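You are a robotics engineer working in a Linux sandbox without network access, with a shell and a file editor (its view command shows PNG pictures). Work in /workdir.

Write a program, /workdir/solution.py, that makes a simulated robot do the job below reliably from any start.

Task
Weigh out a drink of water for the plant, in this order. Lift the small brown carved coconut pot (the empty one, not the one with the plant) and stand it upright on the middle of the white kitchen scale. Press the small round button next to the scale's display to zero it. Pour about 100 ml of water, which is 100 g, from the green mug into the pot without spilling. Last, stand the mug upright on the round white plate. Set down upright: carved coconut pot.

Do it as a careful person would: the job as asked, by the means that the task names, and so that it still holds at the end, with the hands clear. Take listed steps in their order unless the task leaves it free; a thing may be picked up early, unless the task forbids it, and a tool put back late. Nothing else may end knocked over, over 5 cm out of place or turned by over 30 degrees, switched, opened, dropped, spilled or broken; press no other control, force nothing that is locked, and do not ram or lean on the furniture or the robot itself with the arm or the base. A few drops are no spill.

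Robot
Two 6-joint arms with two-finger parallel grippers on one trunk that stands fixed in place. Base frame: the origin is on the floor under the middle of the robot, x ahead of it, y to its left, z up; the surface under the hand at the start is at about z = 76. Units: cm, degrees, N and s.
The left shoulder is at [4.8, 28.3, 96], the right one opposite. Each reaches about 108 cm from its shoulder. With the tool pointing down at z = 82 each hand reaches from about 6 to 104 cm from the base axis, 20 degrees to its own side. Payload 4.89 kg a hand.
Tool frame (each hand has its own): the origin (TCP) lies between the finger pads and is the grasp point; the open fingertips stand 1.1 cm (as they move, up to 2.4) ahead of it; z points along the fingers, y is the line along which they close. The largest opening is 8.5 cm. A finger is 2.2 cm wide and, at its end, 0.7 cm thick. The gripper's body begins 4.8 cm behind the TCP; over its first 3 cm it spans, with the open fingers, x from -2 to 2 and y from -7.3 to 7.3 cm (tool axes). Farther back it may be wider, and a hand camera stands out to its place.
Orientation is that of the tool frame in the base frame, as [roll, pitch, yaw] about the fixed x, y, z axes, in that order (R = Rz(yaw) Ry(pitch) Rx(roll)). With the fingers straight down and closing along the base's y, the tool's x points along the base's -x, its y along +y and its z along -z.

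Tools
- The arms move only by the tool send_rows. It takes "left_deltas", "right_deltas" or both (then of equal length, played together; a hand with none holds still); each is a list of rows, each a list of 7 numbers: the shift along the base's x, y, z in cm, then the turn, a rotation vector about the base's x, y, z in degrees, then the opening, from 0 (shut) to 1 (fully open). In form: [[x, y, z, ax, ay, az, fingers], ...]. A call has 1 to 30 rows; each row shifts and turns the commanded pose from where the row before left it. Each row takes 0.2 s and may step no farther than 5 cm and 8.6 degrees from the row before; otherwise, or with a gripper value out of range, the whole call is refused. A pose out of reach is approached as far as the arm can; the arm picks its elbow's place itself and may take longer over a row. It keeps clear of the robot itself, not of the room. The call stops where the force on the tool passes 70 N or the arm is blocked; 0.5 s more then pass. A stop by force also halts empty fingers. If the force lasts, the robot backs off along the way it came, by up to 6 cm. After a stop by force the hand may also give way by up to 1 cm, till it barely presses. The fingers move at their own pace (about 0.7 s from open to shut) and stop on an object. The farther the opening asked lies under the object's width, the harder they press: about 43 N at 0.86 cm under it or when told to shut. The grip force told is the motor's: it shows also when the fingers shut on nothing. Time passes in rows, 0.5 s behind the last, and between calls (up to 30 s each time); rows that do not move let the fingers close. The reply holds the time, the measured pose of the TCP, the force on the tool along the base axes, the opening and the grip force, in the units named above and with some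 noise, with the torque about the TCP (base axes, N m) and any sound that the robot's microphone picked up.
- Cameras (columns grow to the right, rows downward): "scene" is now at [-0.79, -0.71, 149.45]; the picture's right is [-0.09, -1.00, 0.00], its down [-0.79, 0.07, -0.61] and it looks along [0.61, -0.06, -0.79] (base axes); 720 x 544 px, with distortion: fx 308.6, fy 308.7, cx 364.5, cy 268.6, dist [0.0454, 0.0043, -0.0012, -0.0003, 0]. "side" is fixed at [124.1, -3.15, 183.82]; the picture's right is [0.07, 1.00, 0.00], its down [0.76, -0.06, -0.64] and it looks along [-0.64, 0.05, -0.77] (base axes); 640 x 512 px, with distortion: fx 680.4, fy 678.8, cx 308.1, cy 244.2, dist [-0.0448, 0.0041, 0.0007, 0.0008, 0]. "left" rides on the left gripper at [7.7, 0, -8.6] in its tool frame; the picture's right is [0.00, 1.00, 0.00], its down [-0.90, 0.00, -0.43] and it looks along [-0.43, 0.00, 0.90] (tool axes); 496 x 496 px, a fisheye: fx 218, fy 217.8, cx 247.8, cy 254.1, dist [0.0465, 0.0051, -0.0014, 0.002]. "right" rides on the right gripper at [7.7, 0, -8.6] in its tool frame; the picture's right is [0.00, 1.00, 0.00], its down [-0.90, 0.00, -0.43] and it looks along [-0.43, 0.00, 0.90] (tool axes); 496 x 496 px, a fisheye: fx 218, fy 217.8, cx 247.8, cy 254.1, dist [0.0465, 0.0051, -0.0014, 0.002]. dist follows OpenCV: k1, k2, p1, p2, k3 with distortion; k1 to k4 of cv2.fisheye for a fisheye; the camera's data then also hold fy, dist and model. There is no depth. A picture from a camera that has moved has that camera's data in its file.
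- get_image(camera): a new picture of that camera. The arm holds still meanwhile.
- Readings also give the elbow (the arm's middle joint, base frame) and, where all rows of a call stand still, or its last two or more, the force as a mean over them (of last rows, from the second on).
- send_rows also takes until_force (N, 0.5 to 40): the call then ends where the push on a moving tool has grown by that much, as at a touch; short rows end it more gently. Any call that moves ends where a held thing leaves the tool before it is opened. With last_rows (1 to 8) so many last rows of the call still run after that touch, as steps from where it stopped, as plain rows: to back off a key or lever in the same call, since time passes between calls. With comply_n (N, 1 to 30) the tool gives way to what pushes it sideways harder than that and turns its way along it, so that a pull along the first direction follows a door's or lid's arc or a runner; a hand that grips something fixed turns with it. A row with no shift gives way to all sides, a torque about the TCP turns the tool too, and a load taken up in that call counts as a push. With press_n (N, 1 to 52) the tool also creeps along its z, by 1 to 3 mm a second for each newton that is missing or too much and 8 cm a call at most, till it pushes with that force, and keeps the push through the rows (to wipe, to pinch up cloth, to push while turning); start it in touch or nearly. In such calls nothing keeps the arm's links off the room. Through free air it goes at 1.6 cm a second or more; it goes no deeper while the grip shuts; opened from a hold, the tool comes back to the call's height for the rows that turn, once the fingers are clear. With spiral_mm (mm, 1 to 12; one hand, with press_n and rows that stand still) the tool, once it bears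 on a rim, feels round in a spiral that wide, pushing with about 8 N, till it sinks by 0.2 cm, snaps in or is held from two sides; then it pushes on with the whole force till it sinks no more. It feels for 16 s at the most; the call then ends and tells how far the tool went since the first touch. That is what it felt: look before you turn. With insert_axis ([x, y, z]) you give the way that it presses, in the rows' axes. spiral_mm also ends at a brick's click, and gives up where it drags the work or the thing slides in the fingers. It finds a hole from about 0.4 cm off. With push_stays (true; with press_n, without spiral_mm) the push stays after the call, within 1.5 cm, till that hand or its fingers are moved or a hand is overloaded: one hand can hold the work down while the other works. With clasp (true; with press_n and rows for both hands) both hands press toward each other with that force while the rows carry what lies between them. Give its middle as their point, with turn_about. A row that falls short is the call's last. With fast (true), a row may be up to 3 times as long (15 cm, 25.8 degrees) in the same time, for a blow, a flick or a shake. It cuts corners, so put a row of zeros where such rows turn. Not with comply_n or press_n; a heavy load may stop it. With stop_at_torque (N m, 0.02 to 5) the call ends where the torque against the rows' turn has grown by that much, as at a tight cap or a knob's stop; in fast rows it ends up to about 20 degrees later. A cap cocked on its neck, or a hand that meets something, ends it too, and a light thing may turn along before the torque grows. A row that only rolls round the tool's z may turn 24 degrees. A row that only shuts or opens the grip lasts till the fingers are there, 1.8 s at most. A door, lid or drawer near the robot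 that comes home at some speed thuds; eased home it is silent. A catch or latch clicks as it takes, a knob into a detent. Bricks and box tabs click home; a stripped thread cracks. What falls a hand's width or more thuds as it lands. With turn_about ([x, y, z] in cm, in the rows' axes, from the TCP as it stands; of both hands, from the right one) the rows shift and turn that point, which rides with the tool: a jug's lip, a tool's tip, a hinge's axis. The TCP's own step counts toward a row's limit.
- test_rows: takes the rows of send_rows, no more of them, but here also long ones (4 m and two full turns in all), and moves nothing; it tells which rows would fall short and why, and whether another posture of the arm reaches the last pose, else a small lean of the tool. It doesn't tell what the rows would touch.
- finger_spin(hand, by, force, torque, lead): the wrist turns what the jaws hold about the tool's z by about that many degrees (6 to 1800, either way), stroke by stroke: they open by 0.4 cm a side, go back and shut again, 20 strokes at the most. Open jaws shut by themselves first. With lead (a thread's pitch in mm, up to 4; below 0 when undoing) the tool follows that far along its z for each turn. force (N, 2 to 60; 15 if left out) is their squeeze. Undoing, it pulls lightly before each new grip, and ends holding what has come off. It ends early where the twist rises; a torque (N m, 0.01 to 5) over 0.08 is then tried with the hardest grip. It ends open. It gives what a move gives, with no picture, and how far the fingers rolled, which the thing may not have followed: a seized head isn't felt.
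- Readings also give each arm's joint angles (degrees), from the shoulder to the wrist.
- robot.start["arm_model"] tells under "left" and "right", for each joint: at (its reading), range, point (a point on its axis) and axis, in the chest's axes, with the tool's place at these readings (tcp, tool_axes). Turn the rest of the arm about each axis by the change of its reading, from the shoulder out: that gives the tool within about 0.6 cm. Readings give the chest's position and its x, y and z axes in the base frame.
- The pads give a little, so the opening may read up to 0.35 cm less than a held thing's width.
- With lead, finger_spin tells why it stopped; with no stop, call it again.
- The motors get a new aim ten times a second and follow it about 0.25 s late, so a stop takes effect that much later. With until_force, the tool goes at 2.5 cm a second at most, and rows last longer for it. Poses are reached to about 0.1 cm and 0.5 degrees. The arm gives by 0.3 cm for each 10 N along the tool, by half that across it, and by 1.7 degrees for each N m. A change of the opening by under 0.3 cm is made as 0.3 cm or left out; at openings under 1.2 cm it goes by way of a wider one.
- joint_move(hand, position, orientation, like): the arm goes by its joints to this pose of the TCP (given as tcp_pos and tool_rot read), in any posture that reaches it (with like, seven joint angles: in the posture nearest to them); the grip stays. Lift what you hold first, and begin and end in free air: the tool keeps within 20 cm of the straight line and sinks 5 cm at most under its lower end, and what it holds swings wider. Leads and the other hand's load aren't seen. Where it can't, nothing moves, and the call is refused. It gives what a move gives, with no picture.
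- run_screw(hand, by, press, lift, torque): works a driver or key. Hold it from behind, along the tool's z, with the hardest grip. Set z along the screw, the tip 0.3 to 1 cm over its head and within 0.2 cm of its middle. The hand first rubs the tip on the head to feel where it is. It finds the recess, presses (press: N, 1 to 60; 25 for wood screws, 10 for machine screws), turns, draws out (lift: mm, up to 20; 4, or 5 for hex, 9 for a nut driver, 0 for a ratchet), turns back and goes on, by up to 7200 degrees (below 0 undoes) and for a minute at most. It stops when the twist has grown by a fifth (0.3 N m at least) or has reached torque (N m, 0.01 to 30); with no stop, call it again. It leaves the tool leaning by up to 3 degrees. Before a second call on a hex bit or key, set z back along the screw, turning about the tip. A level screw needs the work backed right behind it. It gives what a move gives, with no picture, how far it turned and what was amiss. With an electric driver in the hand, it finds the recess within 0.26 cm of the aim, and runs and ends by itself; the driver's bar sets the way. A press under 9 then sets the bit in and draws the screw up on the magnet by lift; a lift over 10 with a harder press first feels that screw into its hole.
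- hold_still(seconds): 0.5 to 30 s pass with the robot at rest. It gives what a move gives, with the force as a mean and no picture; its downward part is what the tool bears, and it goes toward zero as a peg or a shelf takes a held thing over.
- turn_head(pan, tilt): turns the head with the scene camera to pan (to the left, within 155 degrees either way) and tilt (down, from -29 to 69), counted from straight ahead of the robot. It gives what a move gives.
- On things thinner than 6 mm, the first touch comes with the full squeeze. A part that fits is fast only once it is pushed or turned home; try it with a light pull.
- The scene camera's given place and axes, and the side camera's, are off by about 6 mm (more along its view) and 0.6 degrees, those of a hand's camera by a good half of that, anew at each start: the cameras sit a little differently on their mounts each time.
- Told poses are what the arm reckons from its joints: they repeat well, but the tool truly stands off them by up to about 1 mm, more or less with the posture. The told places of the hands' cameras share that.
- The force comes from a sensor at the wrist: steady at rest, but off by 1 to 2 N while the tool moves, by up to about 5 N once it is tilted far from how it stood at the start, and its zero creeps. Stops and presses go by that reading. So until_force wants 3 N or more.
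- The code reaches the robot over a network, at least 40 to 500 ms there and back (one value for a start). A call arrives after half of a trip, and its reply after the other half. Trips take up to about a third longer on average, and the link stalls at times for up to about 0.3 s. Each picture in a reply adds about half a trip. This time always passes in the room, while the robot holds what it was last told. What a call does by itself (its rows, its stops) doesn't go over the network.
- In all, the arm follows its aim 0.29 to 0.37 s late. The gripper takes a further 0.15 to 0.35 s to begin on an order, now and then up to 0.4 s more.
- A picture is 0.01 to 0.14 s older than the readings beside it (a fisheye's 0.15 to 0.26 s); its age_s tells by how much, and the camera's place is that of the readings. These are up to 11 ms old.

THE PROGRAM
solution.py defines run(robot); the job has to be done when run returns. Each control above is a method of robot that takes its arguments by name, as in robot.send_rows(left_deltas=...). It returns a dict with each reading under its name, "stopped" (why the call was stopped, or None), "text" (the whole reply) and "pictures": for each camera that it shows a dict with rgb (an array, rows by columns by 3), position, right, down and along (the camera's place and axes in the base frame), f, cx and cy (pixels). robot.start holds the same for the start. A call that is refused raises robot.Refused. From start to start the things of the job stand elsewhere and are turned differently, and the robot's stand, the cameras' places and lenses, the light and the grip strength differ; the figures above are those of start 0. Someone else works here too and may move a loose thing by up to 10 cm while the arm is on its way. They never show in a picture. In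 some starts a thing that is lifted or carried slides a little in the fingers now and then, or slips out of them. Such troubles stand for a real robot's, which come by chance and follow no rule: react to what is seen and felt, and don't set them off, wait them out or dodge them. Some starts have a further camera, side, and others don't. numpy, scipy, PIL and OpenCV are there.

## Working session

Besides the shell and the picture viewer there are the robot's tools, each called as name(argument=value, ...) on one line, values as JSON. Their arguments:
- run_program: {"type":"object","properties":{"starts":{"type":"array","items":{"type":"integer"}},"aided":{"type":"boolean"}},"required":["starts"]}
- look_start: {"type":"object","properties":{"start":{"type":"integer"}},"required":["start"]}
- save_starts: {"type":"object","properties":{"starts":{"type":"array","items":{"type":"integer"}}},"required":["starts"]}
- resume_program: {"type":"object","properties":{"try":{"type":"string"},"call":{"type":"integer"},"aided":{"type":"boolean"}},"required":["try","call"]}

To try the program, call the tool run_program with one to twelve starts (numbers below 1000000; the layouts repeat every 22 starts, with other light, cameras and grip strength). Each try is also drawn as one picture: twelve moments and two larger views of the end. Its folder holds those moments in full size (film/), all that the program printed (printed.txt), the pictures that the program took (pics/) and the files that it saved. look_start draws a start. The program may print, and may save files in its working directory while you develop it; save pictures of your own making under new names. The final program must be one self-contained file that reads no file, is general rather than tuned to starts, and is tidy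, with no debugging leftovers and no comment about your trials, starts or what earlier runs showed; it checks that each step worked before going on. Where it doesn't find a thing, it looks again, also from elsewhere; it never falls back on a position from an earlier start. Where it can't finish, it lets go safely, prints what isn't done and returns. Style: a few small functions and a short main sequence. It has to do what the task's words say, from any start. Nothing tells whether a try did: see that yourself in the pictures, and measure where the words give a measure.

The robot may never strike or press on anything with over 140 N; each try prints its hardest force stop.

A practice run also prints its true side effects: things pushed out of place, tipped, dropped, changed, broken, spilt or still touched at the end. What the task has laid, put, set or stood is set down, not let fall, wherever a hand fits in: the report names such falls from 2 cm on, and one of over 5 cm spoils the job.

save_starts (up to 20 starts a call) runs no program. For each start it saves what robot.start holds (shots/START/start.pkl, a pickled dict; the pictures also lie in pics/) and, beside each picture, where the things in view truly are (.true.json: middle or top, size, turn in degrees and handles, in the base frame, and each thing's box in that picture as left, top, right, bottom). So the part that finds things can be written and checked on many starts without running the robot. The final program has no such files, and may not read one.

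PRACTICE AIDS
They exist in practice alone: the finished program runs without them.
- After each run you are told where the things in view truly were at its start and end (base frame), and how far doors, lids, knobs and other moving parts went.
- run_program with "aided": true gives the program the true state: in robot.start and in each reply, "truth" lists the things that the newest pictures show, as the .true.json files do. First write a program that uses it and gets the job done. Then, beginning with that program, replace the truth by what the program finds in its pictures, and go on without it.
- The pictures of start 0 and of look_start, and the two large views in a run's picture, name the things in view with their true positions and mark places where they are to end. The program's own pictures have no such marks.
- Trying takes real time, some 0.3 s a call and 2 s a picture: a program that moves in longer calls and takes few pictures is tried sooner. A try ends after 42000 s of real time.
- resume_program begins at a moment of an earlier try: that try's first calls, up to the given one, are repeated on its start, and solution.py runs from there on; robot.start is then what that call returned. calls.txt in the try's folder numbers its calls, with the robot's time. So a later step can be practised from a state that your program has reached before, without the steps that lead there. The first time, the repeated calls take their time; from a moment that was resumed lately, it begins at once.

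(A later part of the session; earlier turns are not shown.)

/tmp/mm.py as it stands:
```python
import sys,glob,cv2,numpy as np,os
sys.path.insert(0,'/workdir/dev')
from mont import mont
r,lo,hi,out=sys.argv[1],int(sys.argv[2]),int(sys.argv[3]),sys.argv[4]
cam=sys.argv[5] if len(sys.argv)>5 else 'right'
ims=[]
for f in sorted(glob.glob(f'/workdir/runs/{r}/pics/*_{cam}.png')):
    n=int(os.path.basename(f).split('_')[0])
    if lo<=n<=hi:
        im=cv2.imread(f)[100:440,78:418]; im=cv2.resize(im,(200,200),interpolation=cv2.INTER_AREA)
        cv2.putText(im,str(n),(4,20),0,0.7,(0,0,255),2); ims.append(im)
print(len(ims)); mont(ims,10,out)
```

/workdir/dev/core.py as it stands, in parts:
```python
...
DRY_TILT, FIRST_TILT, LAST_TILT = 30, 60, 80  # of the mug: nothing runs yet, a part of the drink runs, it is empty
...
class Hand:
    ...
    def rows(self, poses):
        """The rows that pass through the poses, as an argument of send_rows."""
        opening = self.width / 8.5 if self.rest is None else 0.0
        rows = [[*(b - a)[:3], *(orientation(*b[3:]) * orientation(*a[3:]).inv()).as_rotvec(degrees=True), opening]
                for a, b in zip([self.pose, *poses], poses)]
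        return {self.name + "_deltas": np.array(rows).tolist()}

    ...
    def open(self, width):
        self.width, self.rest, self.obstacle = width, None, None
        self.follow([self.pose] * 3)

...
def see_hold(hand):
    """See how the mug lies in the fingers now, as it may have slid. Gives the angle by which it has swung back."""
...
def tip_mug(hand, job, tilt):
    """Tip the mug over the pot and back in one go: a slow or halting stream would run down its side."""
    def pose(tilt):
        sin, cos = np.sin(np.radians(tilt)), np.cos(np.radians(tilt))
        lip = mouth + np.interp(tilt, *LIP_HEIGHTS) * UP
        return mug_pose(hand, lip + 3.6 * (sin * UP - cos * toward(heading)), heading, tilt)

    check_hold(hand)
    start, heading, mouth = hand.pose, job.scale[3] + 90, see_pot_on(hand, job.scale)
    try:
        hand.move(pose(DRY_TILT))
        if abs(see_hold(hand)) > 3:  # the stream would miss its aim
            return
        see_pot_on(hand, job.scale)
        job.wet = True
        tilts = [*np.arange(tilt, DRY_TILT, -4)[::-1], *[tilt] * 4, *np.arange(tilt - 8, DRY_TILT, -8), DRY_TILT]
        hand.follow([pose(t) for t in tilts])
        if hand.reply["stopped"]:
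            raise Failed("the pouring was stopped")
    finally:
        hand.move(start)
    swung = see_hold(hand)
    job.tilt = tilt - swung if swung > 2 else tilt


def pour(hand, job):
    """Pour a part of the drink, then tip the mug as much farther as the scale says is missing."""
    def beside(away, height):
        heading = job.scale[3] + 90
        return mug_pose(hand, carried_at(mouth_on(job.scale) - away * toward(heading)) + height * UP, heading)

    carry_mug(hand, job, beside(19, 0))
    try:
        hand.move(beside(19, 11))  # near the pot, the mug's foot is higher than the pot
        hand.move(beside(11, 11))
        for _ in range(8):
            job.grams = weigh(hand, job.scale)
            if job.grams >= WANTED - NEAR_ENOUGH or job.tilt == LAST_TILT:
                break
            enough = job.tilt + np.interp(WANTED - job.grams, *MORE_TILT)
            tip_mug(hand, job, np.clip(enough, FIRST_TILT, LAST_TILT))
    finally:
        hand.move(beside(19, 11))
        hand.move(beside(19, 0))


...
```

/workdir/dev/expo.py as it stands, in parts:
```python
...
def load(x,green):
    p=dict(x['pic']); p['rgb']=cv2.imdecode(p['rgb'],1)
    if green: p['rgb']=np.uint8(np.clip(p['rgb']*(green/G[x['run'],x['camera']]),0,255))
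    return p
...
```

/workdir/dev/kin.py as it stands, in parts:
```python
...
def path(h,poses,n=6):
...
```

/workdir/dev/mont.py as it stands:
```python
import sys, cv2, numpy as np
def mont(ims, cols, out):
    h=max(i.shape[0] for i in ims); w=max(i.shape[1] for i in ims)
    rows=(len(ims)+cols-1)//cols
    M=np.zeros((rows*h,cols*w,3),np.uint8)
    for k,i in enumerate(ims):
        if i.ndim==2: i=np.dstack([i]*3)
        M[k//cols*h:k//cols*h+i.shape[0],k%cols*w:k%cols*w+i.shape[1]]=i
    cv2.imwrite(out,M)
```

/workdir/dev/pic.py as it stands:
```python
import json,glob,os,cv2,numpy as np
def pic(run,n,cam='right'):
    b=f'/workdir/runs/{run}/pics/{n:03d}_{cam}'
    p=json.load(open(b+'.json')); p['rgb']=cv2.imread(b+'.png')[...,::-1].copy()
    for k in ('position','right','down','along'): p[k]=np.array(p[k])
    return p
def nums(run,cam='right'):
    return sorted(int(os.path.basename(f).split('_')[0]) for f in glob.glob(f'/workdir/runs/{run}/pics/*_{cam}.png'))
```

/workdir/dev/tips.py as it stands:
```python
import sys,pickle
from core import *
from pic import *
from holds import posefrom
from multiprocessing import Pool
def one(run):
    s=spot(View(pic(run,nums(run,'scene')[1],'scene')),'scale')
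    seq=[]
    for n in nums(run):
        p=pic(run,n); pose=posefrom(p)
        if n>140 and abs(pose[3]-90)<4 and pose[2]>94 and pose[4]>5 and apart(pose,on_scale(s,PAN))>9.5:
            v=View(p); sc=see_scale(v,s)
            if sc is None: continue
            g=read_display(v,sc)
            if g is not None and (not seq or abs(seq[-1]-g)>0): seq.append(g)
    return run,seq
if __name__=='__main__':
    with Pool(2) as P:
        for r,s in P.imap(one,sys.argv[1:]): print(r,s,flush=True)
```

View /tmp/x.png

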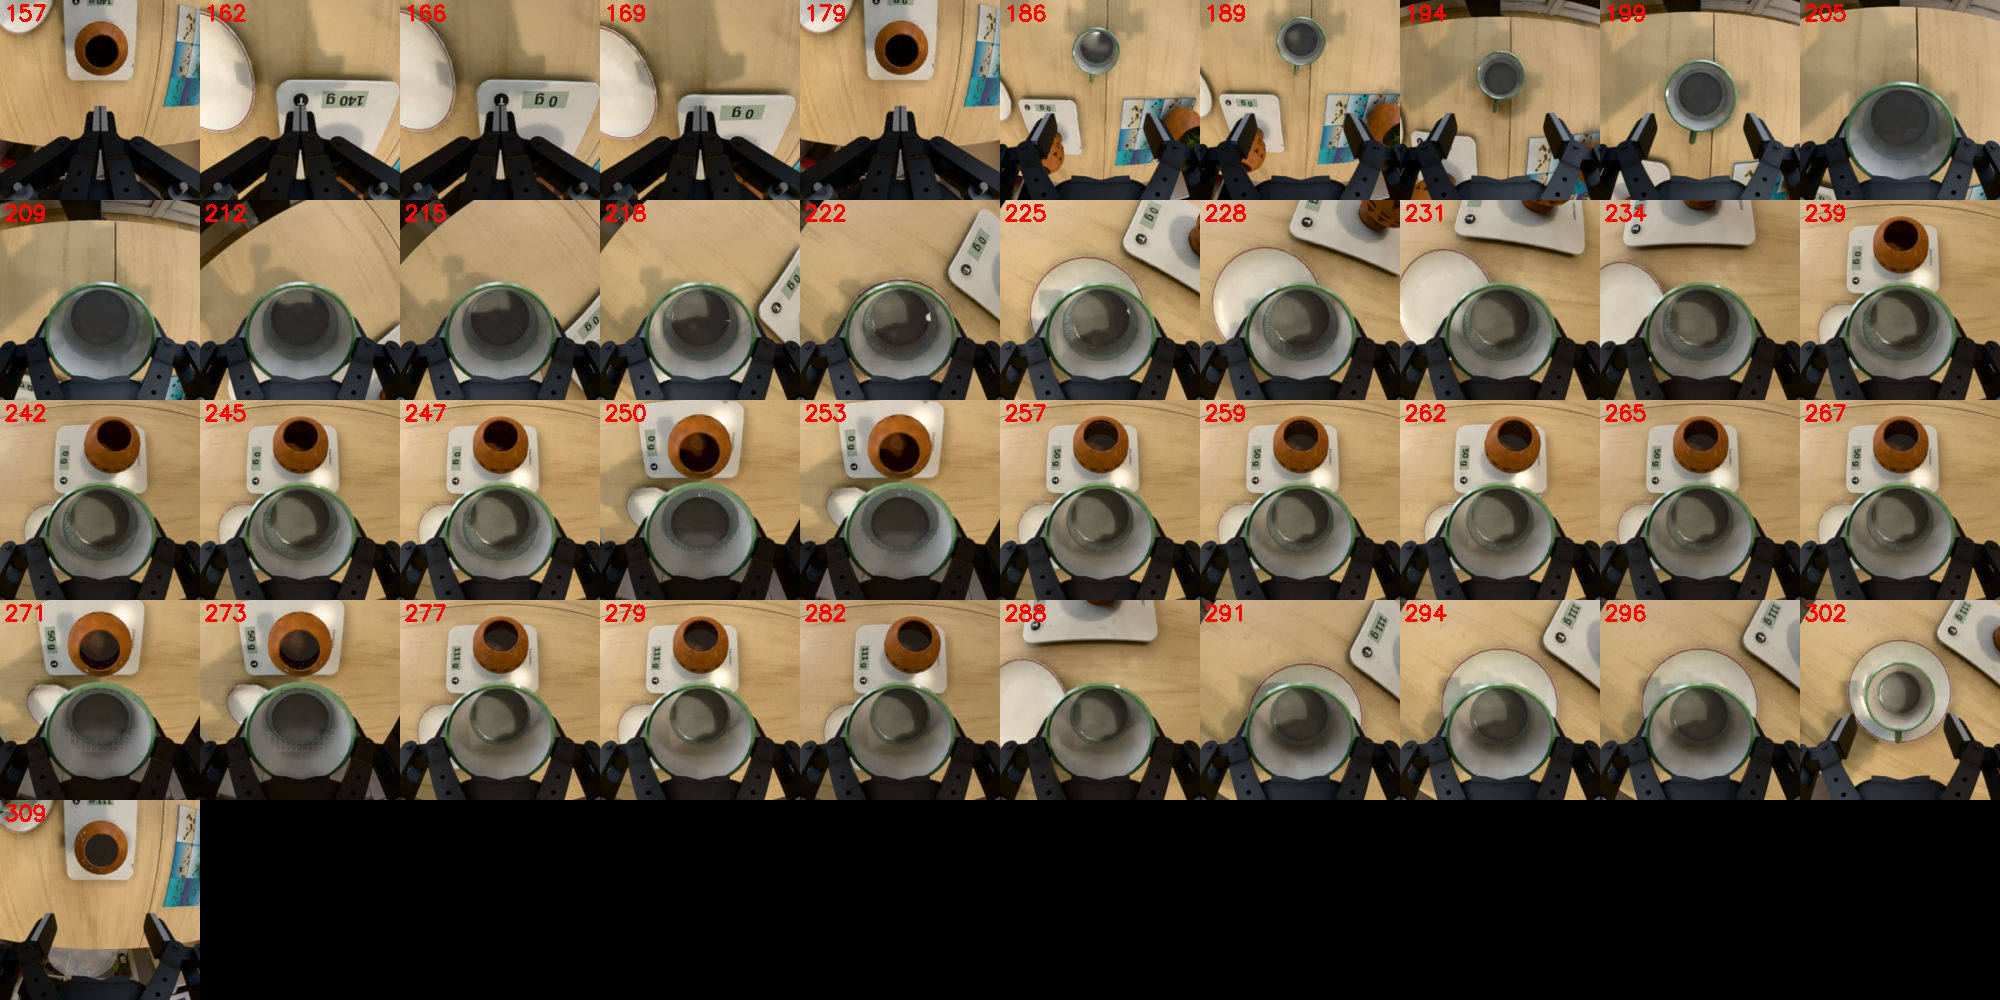

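```bash
cd /workdir/dev; R=$(ls ../runs | grep -E '^(033|034|045|046|049)_'); python3 holds.py /tmp/hall.pkl $R; python3 tips.py $R > /tmp/tips.txt; python3 - <<'E'
import pickle,numpy as np
H=pickle.load(open('/tmp/hall.pkl','rb')); rows=[]
for line in open('/tmp/tips.txt'):
    r,g=line.split(' ',1); g=eval(g)
    if len(g)<3 or g[1]<35: continue
    o=[(n,p,h) for n,p,h in H[r] if h and p[2]>94]
    idx=[i for i in range(1,len(o)-2) if o[i][1][4]<2 and o[i-1][1][4]>=2 and o[i+1][1][4]<2]
    if len(idx)<2: continue
    t=[(o[i-2][2][1],o[i][2][1],o[i+2][2][1]) for i in idx[:2]]
    (b1,d1,a1),(b2,d2,a2)=t
    sw=d1-a1; th1=60-sw if sw>2 else 60; cmd=max(60,th1+(100-g[1])/4.85)
    rows.append((g[1],g[2],b1-d1,d1-a1,b2-d2,d2-a2,a1-b2,cmd))
    print(r,g,np.round(rows[-1][2:],1))
np.save('/tmp/rows.npy',rows)
E
```

```text
033_start147 [0, 59, 98] [-0.1 -0.1 -0.3  0.1  0.2 68.5]
033_start148 [0, 66, 100] [ 0.3 -1.1  0.4  3.9  0.3 67. ]
033_start149 [0, 61, 103] [-0.4 -0.5  0.9 -1.4  0.4 68. ]
033_start150 [0, 65, 102] [-0.4 -0.5  0.  -0.5  0.8 67.2]
033_start151 [0, 60, 105] [-0.5 -0.2  0.5 -0.8  3.2 68.2]
033_start152 [0, 55, 101] [-0.8  0.3 -0.5  0.2  0.4 69.3]
033_start154 [0, 63, 98] [ 0.3 -0.5  0.3 -0.3  0.1 67.6]
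033_start155 [0, 56, 99] [-0.5  0.4 -0.6  0.6 -0.2 69.1]
033_start156 [0, 63, 102] [ 0.4 -0.8  0.7 -0.6  0.  67.6]
033_start157 [0, 61, 100] [ 0.  -0.6 -0.6  0.   0.5 68. ]
034_start137 [0, 60, 101] [ 0.3 -0.2  0.  -0.2  0.1 68.2]
034_start146 [0, 61, 99] [ 0.  -0.4 -0.1  0.1  0.2 68. ]
034_start158 [0, 59, 99] [ 0.3 -0.6 -0.3  0.1  0.3 68.5]
034_start159 [0, 56, 100] [-0.4  0.2 -0.7  0.3  0.5 69.1]
034_start160 [0, 63, 97] [-0.7  0.  -0.4  0.7  0.2 67.6]
034_start161 [0, 59, 104] [ 0.4 -0.9  0.8 -0.8  0.2 68.5]
034_start165 [0, 60, 99] [ 0.1  0.2 -0.1  0.  -0.5 68.2]
034_start166 [0, 63, 101] [ 0.5 -1.3  0.4 -0.5  0.3 67.6]
034_start167 [0, 59, 101] [ 0.  -0.4  0.4 -0.3 -0.1 68.5]
045_start169 [0, 59, 102] [ 0.1 -0.5 -0.2 -0.1  0.5 68.5]
045_start170 [0, 60, 86, 102] [-0.1  3.4 -0.3 -0.1  0.3 64.8]
045_start171 [0, 55, 98] [-1.1  0.3 -1.2  1.   0.6 69.3]
045_start172 [0, 55, 102] [-0.4  0.4 -0.4  0.4  0.  69.3]
045_start173 [0, 54, 106] [-0.7  0.3  0.3  0.   0.1 69.5]
045_start174 [0, 64, 100] [-0.4 -0.6  0.4 -1.1  0.3 67.4]
045_start175 [0, 59, 103] [-1.1  0.2 -0.1 -0.2  0.5 68.5]
045_start176 [0, 67, 101] [ 0.3 -0.9  0.3  3.8  0.4 66.8]
045_start177 [0, 66, 101] [ 0.1 -1.5  0.5 -1.   0.6 67. ]
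045_start178 [0, 61, 99] [ 0.7 -0.5 -0.1 -0.1 -0.1 68. ]
046_start179 [0, 61, 102] [ 0.6 -1.1  1.  -1.   0.2 68. ]
046_start180 [0, 66, 99] [ 0.2 -0.7 -0.2 -0.3  0.5 67. ]
046_start181 [0, 65, 100] [-0.4 -0.5  0.3 -0.6  0.5 67.2]
046_start182 [0, 60, 96] [-0.1 -0.2 -0.3  0.3 -0.3 68.2]
046_start183 [0, 62, 100] [ 0.3 -0.4  0.3 -0.3  0.  67.8]
046_start184 [0, 67, 98, 93] [ 0.6 -1.6  0.5 -0.8  0.6 66.8]
046_start185 [0, 64, 99] [-0.1 -1.   0.5  1.1  0.3 67.4]
046_start186 [0, 39, 83, 110] [ 0.3 -0.9  0.6 -0.3 -0.5 72.6]
046_start187 [0, 59, 96] [ 0.8 -0.2  0.4 -0.7  0.  68.5]
046_start188 [0, 63, 101] [ 0.  -0.1  0.1 -0.4  0.1 67.6]
049_start118 [0, 49, 103] [ 0.2  2.3  0.4 -0.3  0.3 68.2]
049_start173 [0, 56, 102] [-0.6  0.2  0.2 -0.3  0.  69.1]
049_start176 [0, 60, 84, 85, 87, 93] [ 0.1 -0.1  2.9 11.  -0.2 68.2]
049_start181 [0, 50, 102] [ 0.4  2.6  1.3 -1.7  0.3 67.7]
049_start185 [0, 50, 111] [-0.1  1.6  1.  -1.2  0.1 70.3]
049_start186 [0, 61, 103] [ 1.  -1.3  1.3 -1.8  0.1 68. ]
049_start187 [0, 70, 98] [ 1.2 -1.4  1.  -1.1  0.2 66.2]
```

```bash
cd /workdir/dev; cp core.py core_v9.py; python3 - <<'E'
s=open('core.py').read()
def rep(a,b,n=1):
    global s
    assert s.count(a)==n,(a,s.count(a)); s=s.replace(a,b)
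rep('''    swung = see_hold(hand)
    job.tilt = tilt - swung if swung > 2 else tilt
''','''    job.tilt = max(job.tilt, tilt - max(see_hold(hand), 0))
''')
rep("or job.tilt == LAST_TILT:","or job.tilt > LAST_TILT - 1:")
open('core.py','w').write(s)
E
awk 'length>120' core.py; cp core.py ../solution.py; python3 -m py_compile ../solution.py && echo ok; sed -n '/^def see_hold/,$p' ../solution.py
```

```text
ok
def see_hold(hand):
    """See how the mug lies in the fingers now, as it may have slid. Gives the angle by which it has swung back."""
    view, pose, (offset, lean) = hand.look(), hand.pose, hand.hold
    turn = orientation(*pose[3:])
    rim = see_held_mug(view, np.r_[pose[:3] + turn.apply(offset), lean - pose[4]], pose[3])
    if rim is None or hand.reading("gripper_width") < 6:
        raise Failed("the mug isn't seen between the fingers")
    hand.hold = turn.inv().apply(rim[:3] - pose[:3]), pose[4] + rim[3]
    hand.rest[4] = hand.hold[1]
    return lean - hand.hold[1]


def check_hold(hand):
    """See that the mug lies well enough in the fingers to pour from it."""
    see_hold(hand)
    offset, lean = hand.hold
    slid = np.linalg.norm(orientation(0, lean, 0).apply(offset) - GRIP_DEPTH * UP)
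    if slid > 1.5 or not 9 < lean < 37:
        raise Failed("the mug isn't held well")


def pick_mug(hand, obstacle):
    """Take the mug and lift it."""
    def above(mug):
        return np.r_[mug[:3] + [6, 0, 12], 180, 0, 0]

    mug = find(hand, "mug")
    hand.open(8.5)
    hand.travel(above(mug))
    mug = settle_over(hand, "mug", mug, above)
    for way in (13, 6):
        mug = settle_over(hand, "mug", mug, lambda m: backed(mug_grip(hand, m), way))
    if hand.feel(mug_grip(hand, mug), 4) > 0.5:
        raise Failed("the fingers didn't get round the mug")
    hand.take(7, 7.8, obstacle)
    hand.hold = orientation(*hand.pose[3:]).inv().apply(mug[:3] - hand.pose[:3]), hand.pose[4]
    check_hold(hand)
    hand.move(mug_pose(hand, carried_at(mug), hand.pose[3]))
    check_hold(hand)


def carry_mug(hand, job, goal):
    """Carry the mug low, and near the plate in short legs: if it slid down unseen, it would shove the plate along."""
    shares = np.linspace(0, 1, 2 + int(apart(hand.pose, goal) / 4))[1:-1]
    way = [between(hand.pose, goal, share, hand.obstacle) for share in shares]
    for pose in [pose for pose in way if apart(pose, job.plate) < PLATE_RADIUS + 10] + [goal]:
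        hand.move(pose)
        if apart(pose, job.plate) > PLATE_RADIUS + 6:  # there is room to stand the mug here for a new grip
            hand.rest = raised(pose, -PLATE_HEIGHT - CLEARANCE)
        check_hold(hand)


def tip_mug(hand, job, tilt):
    """Tip the mug over the pot and back in one go: a slow or halting stream would run down its side."""
    def pose(tilt):
        sin, cos = np.sin(np.radians(tilt)), np.cos(np.radians(tilt))
        lip = mouth + np.interp(tilt, *LIP_HEIGHTS) * UP
        return mug_pose(hand, lip + 3.6 * (sin * UP - cos * toward(heading)), heading, tilt)

    check_hold(hand)
    start, heading, mouth = hand.pose, job.scale[3] + 90, see_pot_on(hand, job.scale)
    try:
        hand.move(pose(DRY_TILT))
        if abs(see_hold(hand)) > 3:  # the stream would miss its aim
            return
        see_pot_on(hand, job.scale)
        job.wet = True
        tilts = [*np.arange(tilt, DRY_TILT, -4)[::-1], *[tilt] * 4, *np.arange(tilt - 8, DRY_TILT, -8), DRY_TILT]
        hand.follow([pose(t) for t in tilts])
        if hand.reply["stopped"]:
            raise Failed("the pouring was stopped")
    finally:
        hand.move(start)
    job.tilt = max(job.tilt, tilt - max(see_hold(hand), 0))


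def pour(hand, job):
    """Pour a part of the drink, then tip the mug as much farther as the scale says is missing."""
    def beside(away, height):
        heading = job.scale[3] + 90
        return mug_pose(hand, carried_at(mouth_on(job.scale) - away * toward(heading)) + height * UP, heading)

    carry_mug(hand, job, beside(19, 0))
    try:
        hand.move(beside(19, 11))  # near the pot, the mug's foot is higher than the pot
        hand.move(beside(11, 11))
        for _ in range(8):
            job.grams = weigh(hand, job.scale)
            if job.grams >= WANTED - NEAR_ENOUGH or job.tilt > LAST_TILT - 1:
                break
            enough = job.tilt + np.interp(WANTED - job.grams, *MORE_TILT)
            tip_mug(hand, job, np.clip(enough, FIRST_TILT, LAST_TILT))
    finally:
        hand.move(beside(19, 11))
        hand.move(beside(19, 0))


def stand_mug_on_plate(hand, job):
    def over(plate):
        return mug_pose(hand, carried_at(plate), 120)

    see_hold(hand)
    job.plate = carry_to(hand, "plate", job.plate, over)
    see_hold(hand)
    hand.move(over(job.plate))
    hand.put_down(PLATE_HEIGHT + CLEARANCE - PLATE_FLOOR)
    mug = see_mug(hand.look(), np.r_[job.plate[:2], TABLE_Z + PLATE_FLOOR + MUG_HEIGHT])
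    if mug is None or apart(mug, job.plate) > 2:
        raise Failed("the mug doesn't stand on the middle of the plate")


def pour_and_stand_mug_on_plate(hand, job):
    check_pot(hand, job)
    pick_mug(hand, mouth_on(job.scale))
    pour(hand, job)
    stand_mug_on_plate(hand, job)


# ---------------------------------------------------------------- the job

def work_through(to_do, job):
    """Do the steps in order, striking them off. A pot that was moved is stood back and, if still dry, zeroed anew."""
    steps = list(to_do)
    for _ in range(20):
        try:
            persist(*to_do[0], job)
            del to_do[0]
        except PotAstray:
            to_do[:] = [step for step in steps if step in to_do or step == steps[0] or not job.wet]
        if not to_do:
            return
    raise Failed("the pot doesn't stay on the middle of the scale")


def run(robot):
    left, right, job = Hand(robot, "left"), Hand(robot, "right"), Job()
    to_do = [(stand_pot_on_scale, left), (zero_scale, right), (pour_and_stand_mug_on_plate, right), (check_pot, right)]
    try:
        left.travel(PARKED["left"])
        persist(calibrate, right, job)
        persist(calibrate, left, job)
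        job.plate = find(right, "plate")
        work_through(to_do, job)
        print("Done:" if abs(job.grams - WANTED) <= 10 else "Not done:", f"the pot holds {job.grams} g of water.")
    except (Failed, robot.Refused) as failure:
        print(f"Not done: {', '.join(step.__name__.replace('_', ' ') for step, _ in to_do)}. Reason: {failure}.")
```

run_program(starts=[189,190,191,192,193,194,195,196,197,198])

```text
start 189: the program ran to its end; ended at 370 s after 226 calls; force stops 0; side effects: none; picture: runs/050_start189/film.png
truly, at the start (base frame, cm): carved coconut bowl middle [63.8, 15.2, 82.3], turned 180.0 degrees; kitchen scale pan top [66.8, -10.0, 77.8], turned -90.0 degrees; kitchen scale tare button middle [56.4, -15.5, 77.9], slid to -0.0 (shut 0.0, open 0.2); mug middle [44.9, 0.0, 80.3], turned 44.0 degrees; dessert plate middle [39.0, -21.2, 77.0], turned -178.0 degrees; jade plant middle [61.0, 27.5, 85.4], turned 180.0 degrees; glass table mat middle [70.0, 22.3, 76.2], turned 180.0 degrees; lighter middle [73.6, 23.5, 76.9], turned -138.0 degrees
truly, at the end (base frame, cm): carved coconut bowl middle [67.1, -10.0, 83.7], turned -168.0 degrees; kitchen scale pan top [66.8, -10.0, 77.8], turned -90.0 degrees; kitchen scale tare button middle [56.4, -15.5, 77.9], slid to -0.0 (shut 0.0, open 0.2); mug middle [40.3, -21.7, 81.1], turned -23.0 degrees; dessert plate middle [39.0, -21.2, 77.0], turned -178.0 degrees; jade plant middle [61.0, 27.5, 85.4], turned 180.0 degrees
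truly, parts that move: kitchen scale tare button slides from 0 (shut) to 2 (open) mm: -0 at the start, -0 to 1.5 on the way, -0 at the end
Done: the pot holds 101 g of water.

start 190: the program ran to its end; ended at 389 s after 244 calls; force stops 0; side effects: none; picture: runs/050_start190/film.png
truly, at the start (base frame, cm): carved coconut bowl middle [63.8, 15.2, 82.3], turned 180.0 degrees; kitchen scale pan top [66.8, -10.0, 77.8], turned -90.0 degrees; kitchen scale tare button middle [56.4, -15.5, 77.9], slid to -0.0 (shut 0.0, open 0.2); mug middle [36.2, 1.3, 80.3], turned -126.0 degrees; dessert plate middle [37.7, -30.7, 77.0], turned 39.0 degrees; jade plant middle [61.0, 27.5, 85.4], turned 180.0 degrees; glass table mat middle [70.0, 22.3, 76.2], turned 180.0 degrees; lighter middle [73.6, 23.5, 76.9], turned -138.0 degrees; kitchen scale middle [65.0, -10.0, 76.9], turned -90.0 degrees
truly, at the end (base frame, cm): carved coconut bowl middle [66.9, -9.4, 83.7], turned -170.0 degrees; kitchen scale pan top [66.8, -10.0, 77.8], turned -90.0 degrees; kitchen scale tare button middle [56.4, -15.5, 77.9], slid to -0.0 (shut 0.0, open 0.2); mug middle [37.6, -32.3, 81.1], turned -96.0 degrees; dessert plate middle [37.7, -30.7, 77.0], turned 39.0 degrees; jade plant middle [61.0, 27.5, 85.4], turned 180.0 degrees
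truly, parts that move: kitchen scale tare button slides from 0 (shut) to 2 (open) mm: -0 at the start, -0 to 1.1 on the way, -0 at the end
Done: the pot holds 100 g of water.

start 191: the program ran to its end; ended at 313 s after 222 calls; force stops 0; side effects: none; picture: runs/050_start191/film.png
truly, at the start (base frame, cm): carved coconut bowl middle [63.8, 15.2, 82.3], turned 180.0 degrees; kitchen scale pan top [66.8, -10.0, 77.8], turned -90.0 degrees; kitchen scale tare button middle [56.4, -15.5, 77.9], slid to -0.0 (shut 0.0, open 0.2); mug middle [42.4, 0.4, 80.3], turned -55.0 degrees; dessert plate middle [47.4, -37.5, 77.0], turned 19.0 degrees; jade plant middle [61.0, 27.5, 85.4], turned 180.0 degrees; glass table mat middle [70.0, 22.3, 76.2], turned 180.0 degrees; lighter middle [73.6, 23.5, 76.9], turned -138.0 degrees
truly, at the end (base frame, cm): carved coconut bowl middle [66.7, -9.4, 83.7], turned 180.0 degrees; kitchen scale pan top [66.8, -10.0, 77.8], turned -90.0 degrees; kitchen scale tare button middle [56.4, -15.5, 77.9], slid to -0.0 (shut 0.0, open 0.2); mug middle [47.1, -39.0, 81.1], turned -96.0 degrees; dessert plate middle [47.4, -37.5, 77.0], turned 19.0 degrees; jade plant middle [61.0, 27.5, 85.4], turned 180.0 degrees
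truly, parts that move: kitchen scale tare button slides from 0 (shut) to 2 (open) mm: -0 at the start, -0 to 1.4 on the way, -0 at the end
Done: the pot holds 102 g of water.

start 192: the program ran to its end; ended at 382 s after 224 calls; force stops 0; side effects: none; picture: runs/050_start192/film.png
truly, at the start (base frame, cm): carved coconut bowl middle [63.8, 10.2, 82.3], turned 180.0 degrees; kitchen scale pan top [66.8, -15.0, 77.8], turned -90.0 degrees; kitchen scale tare button middle [56.4, -20.5, 77.9], slid to -0.0 (shut 0.0, open 0.2); mug middle [31.9, -3.3, 80.3], turned -149.0 degrees; dessert plate middle [56.7, -37.7, 77.0], turned 136.0 degrees; jade plant middle [61.0, 22.5, 85.4], turned 180.0 degrees
truly, at the end (base frame, cm): carved coconut bowl middle [67.0, -14.9, 83.7], turned -174.0 degrees; kitchen scale pan top [66.8, -15.0, 77.8], turned -90.0 degrees; kitchen scale tare button middle [56.4, -20.5, 77.9], slid to -0.0 (shut 0.0, open 0.2); mug middle [56.5, -39.1, 81.1], turned -98.0 degrees; dessert plate middle [56.7, -37.7, 77.0], turned 136.0 degrees; jade plant middle [61.0, 22.5, 85.4], turned 180.0 degrees
truly, parts that move: kitchen scale tare button slides from 0 (shut) to 2 (open) mm: -0 at the start, -0 to 1.3 on the way, -0 at the end
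Done: the pot holds 102 g of water.

start 193: the program ran to its end; ended at 380 s after 230 calls; force stops 0; side effects: none; picture: runs/050_start193/film.png
truly, at the start (base frame, cm): carved coconut bowl middle [63.8, 10.2, 82.3], turned 180.0 degrees; kitchen scale pan top [66.8, -15.0, 77.8], turned -90.0 degrees; kitchen scale tare button middle [56.4, -20.5, 77.9], slid to -0.0 (shut 0.0, open 0.2); mug middle [35.4, -8.7, 80.3], turned 3.0 degrees; dessert plate middle [35.0, -30.7, 77.0], turned -137.0 degrees; jade plant middle [61.0, 22.5, 85.4], turned 180.0 degrees
truly, at the end (base frame, cm): carved coconut bowl middle [66.9, -14.8, 83.7], turned -167.0 degrees; kitchen scale pan top [66.8, -15.0, 77.8], turned -90.0 degrees; kitchen scale tare button middle [56.4, -20.5, 77.9], slid to -0.0 (shut 0.0, open 0.2); mug middle [35.7, -32.0, 81.1], turned -60.0 degrees; dessert plate middle [35.0, -30.7, 77.0], turned -137.0 degrees; jade plant middle [61.0, 22.5, 85.4], turned 180.0 degrees
truly, parts that move: kitchen scale tare button slides from 0 (shut) to 2 (open) mm: -0 at the start, -0 to 1.2 on the way, -0 at the end
Done: the pot holds 100 g of water.

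start 194: the program ran to its end; ended at 349 s after 232 calls; force stops 0; side effects: none; picture: runs/050_start194/film.png
truly, at the start (base frame, cm): carved coconut bowl middle [63.8, 10.2, 82.3], turned 180.0 degrees; kitchen scale pan top [66.8, -15.0, 77.8], turned -90.0 degrees; kitchen scale tare button middle [56.4, -20.5, 77.9], slid to -0.0 (shut 0.0, open 0.2); mug middle [30.9, 0.4, 80.3], turned -18.0 degrees; dessert plate middle [33.4, -15.9, 77.0], turned 94.0 degrees; jade plant middle [61.0, 22.5, 85.4], turned 180.0 degrees; kitchen scale middle [65.0, -15.0, 76.9], turned -90.0 degrees; glass table mat middle [70.0, 17.3, 76.2], turned 180.0 degrees; lighter middle [73.6, 18.5, 76.9], turned -138.0 degrees
truly, at the end (base frame, cm): carved coconut bowl middle [72.8, 13.5, 82.8], turned -173.0 degrees; kitchen scale pan top [66.8, -15.0, 77.8], turned -90.0 degrees; kitchen scale tare button middle [56.4, -20.5, 77.9], slid to -0.0 (shut 0.0, open 0.2); mug middle [30.9, 0.4, 80.3], turned -18.0 degrees; dessert plate middle [33.4, -15.9, 77.0], turned 94.0 degrees; jade plant middle [61.0, 22.5, 85.4], turned 180.0 degrees
truly, parts that move: kitchen scale tare button slides from 0 (shut) to 2 (open) mm: -0 at the start, -0 to -0 on the way, -0 at the end
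What the left hand held has slipped out of it.
Not done: stand pot on scale, zero scale, pour and stand mug on plate, check pot. Reason: the pot can't be made out from near by.

start 195: the program ran to its end; ended at 357 s after 263 calls; force stops 0; side effects: none; picture: runs/050_start195/film.png
truly, at the start (base frame, cm): carved coconut bowl middle [63.8, 20.2, 82.3], turned -180.0 degrees; kitchen scale pan top [66.8, -5.0, 77.8], turned -90.0 degrees; kitchen scale tare button middle [56.4, -10.5, 77.9], slid to -0.0 (shut 0.0, open 0.2); mug middle [46.4, 9.1, 80.3], turned 91.0 degrees; dessert plate middle [41.2, -6.8, 77.0], turned 178.0 degrees; jade plant middle [61.0, 32.5, 85.4], turned -180.0 degrees
truly, at the end (base frame, cm): carved coconut bowl middle [67.1, -4.6, 83.7], turned -166.0 degrees; kitchen scale pan top [66.8, -5.0, 77.8], turned -90.0 degrees; kitchen scale tare button middle [56.4, -10.5, 77.9], slid to -0.0 (shut 0.0, open 0.2); mug middle [42.6, -7.4, 81.1], turned -24.0 degrees; dessert plate middle [41.2, -6.8, 77.0], turned 178.0 degrees; jade plant middle [61.0, 32.5, 85.4], turned 180.0 degrees
truly, parts that move: kitchen scale tare button slides from 0 (shut) to 2 (open) mm: -0 at the start, -0 to 1.5 on the way, -0 at the end
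Done: the pot holds 100 g of water.

start 196: the program ran to its end; ended at 423 s after 224 calls; force stops 0; side effects: none; picture: runs/050_start196/film.png
truly, at the start (base frame, cm): carved coconut bowl middle [63.8, 20.2, 82.3], turned 180.0 degrees; kitchen scale pan top [66.8, -5.0, 77.8], turned -90.0 degrees; kitchen scale tare button middle [56.4, -10.5, 77.9], slid to -0.0 (shut 0.0, open 0.2); mug middle [45.4, 4.5, 80.3], turned -169.0 degrees; dessert plate middle [36.2, -15.5, 77.0], turned 55.0 degrees; jade plant middle [61.0, 32.5, 85.4], turned 180.0 degrees; glass table mat middle [70.0, 27.3, 76.2], turned 180.0 degrees; kitchen scale middle [65.0, -5.0, 76.9], turned -90.0 degrees; lighter middle [73.6, 28.5, 76.9], turned -138.0 degrees
truly, at the end (base frame, cm): carved coconut bowl middle [67.1, -4.7, 83.7], turned 177.0 degrees; kitchen scale pan top [66.8, -5.0, 77.8], turned -90.0 degrees; kitchen scale tare button middle [56.4, -10.5, 77.9], slid to -0.0 (shut 0.0, open 0.2); mug middle [37.6, -16.1, 81.1], turned -24.0 degrees; dessert plate middle [36.2, -15.5, 77.0], turned 55.0 degrees; jade plant middle [61.0, 32.5, 85.4], turned 180.0 degrees
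truly, parts that move: kitchen scale tare button slides from 0 (shut) to 2 (open) mm: -0 at the start, -0 to 1.4 on the way, -0 at the end
Done: the pot holds 98 g of water.

start 197: the program ran to its end; ended at 376 s after 258 calls; force stops 0; side effects: none; picture: runs/050_start197/film.png
truly, at the start (base frame, cm): carved coconut bowl middle [63.8, 10.2, 82.3], turned -180.0 degrees; kitchen scale pan top [66.8, -15.0, 77.8], turned -90.0 degrees; kitchen scale tare button middle [56.4, -20.5, 77.9], slid to -0.0 (shut 0.0, open 0.2); mug middle [38.1, 1.8, 80.3], turned -118.0 degrees; dessert plate middle [58.4, -39.2, 77.0], turned 62.0 degrees; jade plant middle [61.0, 22.5, 85.4], turned -180.0 degrees
truly, at the end (base frame, cm): carved coconut bowl middle [67.1, -14.6, 83.7], turned -169.0 degrees; kitchen scale pan top [66.8, -15.0, 77.8], turned -90.0 degrees; kitchen scale tare button middle [56.4, -20.5, 77.9], slid to -0.0 (shut 0.0, open 0.2); mug middle [58.4, -40.6, 81.1], turned -95.0 degrees; dessert plate middle [58.4, -39.2, 77.0], turned 62.0 degrees; jade plant middle [61.0, 22.5, 85.4], turned -180.0 degrees
truly, parts that move: kitchen scale tare button slides from 0 (shut) to 2 (open) mm: -0 at the start, -0 to 1.5 on the way, -0 at the end
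Done: the pot holds 102 g of water.

start 198: the program ran to its end; ended at 316 s after 224 calls; force stops 0; side effects: none; picture: runs/050_start198/film.png
truly, at the start (base frame, cm): carved coconut bowl middle [63.8, 15.2, 82.3], turned -180.0 degrees; kitchen scale pan top [66.8, -10.0, 77.8], turned -90.0 degrees; kitchen scale tare button middle [56.4, -15.5, 77.9], slid to -0.0 (shut 0.0, open 0.2); mug middle [47.9, 8.0, 80.3], turned 69.0 degrees; dessert plate middle [36.0, -12.2, 77.0], turned 26.0 degrees; kitchen scale middle [65.0, -10.0, 76.9], turned -90.0 degrees; jade plant middle [61.0, 27.5, 85.4], turned -180.0 degrees
truly, at the end (base frame, cm): carved coconut bowl middle [67.0, -9.8, 83.7], turned -169.0 degrees; kitchen scale pan top [66.8, -10.0, 77.8], turned -90.0 degrees; kitchen scale tare button middle [56.4, -15.5, 77.9], slid to -0.0 (shut 0.0, open 0.2); mug middle [37.4, -12.7, 81.1], turned -23.0 degrees; dessert plate middle [36.0, -12.2, 77.0], turned 26.0 degrees; jade plant middle [61.0, 27.5, 85.4], turned -180.0 degrees
truly, parts that move: kitchen scale tare button slides from 0 (shut) to 2 (open) mm: -0 at the start, -0 to 1.5 on the way, -0 at the end
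Done: the pot holds 100 g of water.
```

```bash
cd /workdir; cat > /tmp/ends.py <<'E'
import sys,glob,cv2,numpy as np
sys.path.insert(0,'/workdir/dev')
from mont import mont
top,bot=[],[]
for r in sys.argv[1:]:
    fs=sorted(glob.glob(f'/workdir/runs/{r}/pics/*_right.png'))
    a=cv2.resize(cv2.imread(fs[-1])[50:310,118:378],(220,220),interpolation=cv2.INTER_AREA); a=cv2.rotate(a,cv2.ROTATE_180)
    b=cv2.resize(cv2.imread(fs[-2])[130:390,118:378],(220,220),interpolation=cv2.INTER_AREA)
    cv2.putText(a,r[-3:],(4,20),0,0.7,(0,0,255),2); top.append(a); bot.append(b)
cv2.imwrite('/tmp/ends.png',np.vstack([np.hstack(top),np.hstack(bot)]))
E
python3 /tmp/ends.py 050_start{189,190,191,192,193,195,196,197,198}; python3 /tmp/mm.py 050_start194 60 400 /tmp/x.png left; sed -n 55,110p runs/050_start194/calls.txt | tr '\n' ';'
```

```text
26
55 84.9 s send_rows;56 86.5 s send_rows;57 87.6 s hold_still;58 87.8 s get_image;59 89.4 s send_rows;60 91.2 s send_rows;61 92.3 s hold_still;62 92.5 s get_image;63 94.6 s send_rows;64 95.7 s hold_still;65 95.9 s get_image;66 97.6 s send_rows;67 102.0 s send_rows;68 103.7 s send_rows;69 105.7 s send_rows;70 107.1 s send_rows;71 108.5 s send_rows;72 110.2 s send_rows;73 112.0 s send_rows;74 113.6 s send_rows;75 119.0 s send_rows;76 120.1 s turn_head;77 120.2 s get_image;78 121.4 s turn_head;79 121.6 s get_image;80 122.8 s turn_head;81 122.9 s get_image;82 124.4 s send_rows;83 129.6 s send_rows;84 131.1 s send_rows;85 132.3 s hold_still;86 132.4 s get_image;87 134.1 s send_rows;88 135.8 s send_rows;89 137.0 s hold_still;90 137.1 s get_image;91 138.6 s send_rows;92 140.4 s send_rows;93 142.0 s send_rows;94 147.2 s send_rows;95 148.5 s turn_head;96 148.7 s get_image;97 149.9 s turn_head;98 150.0 s get_image;99 151.2 s turn_head;100 151.3 s get_image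;101 152.8 s send_rows;102 158.0 s send_rows;103 159.7 s send_rows;104 160.8 s hold_still;105 161.0 s get_image;106 162.7 s send_rows;107 163.8 s hold_still;108 164.0 s get_image;109 165.7 s send_rows;110 167.5 s send_rows;
```

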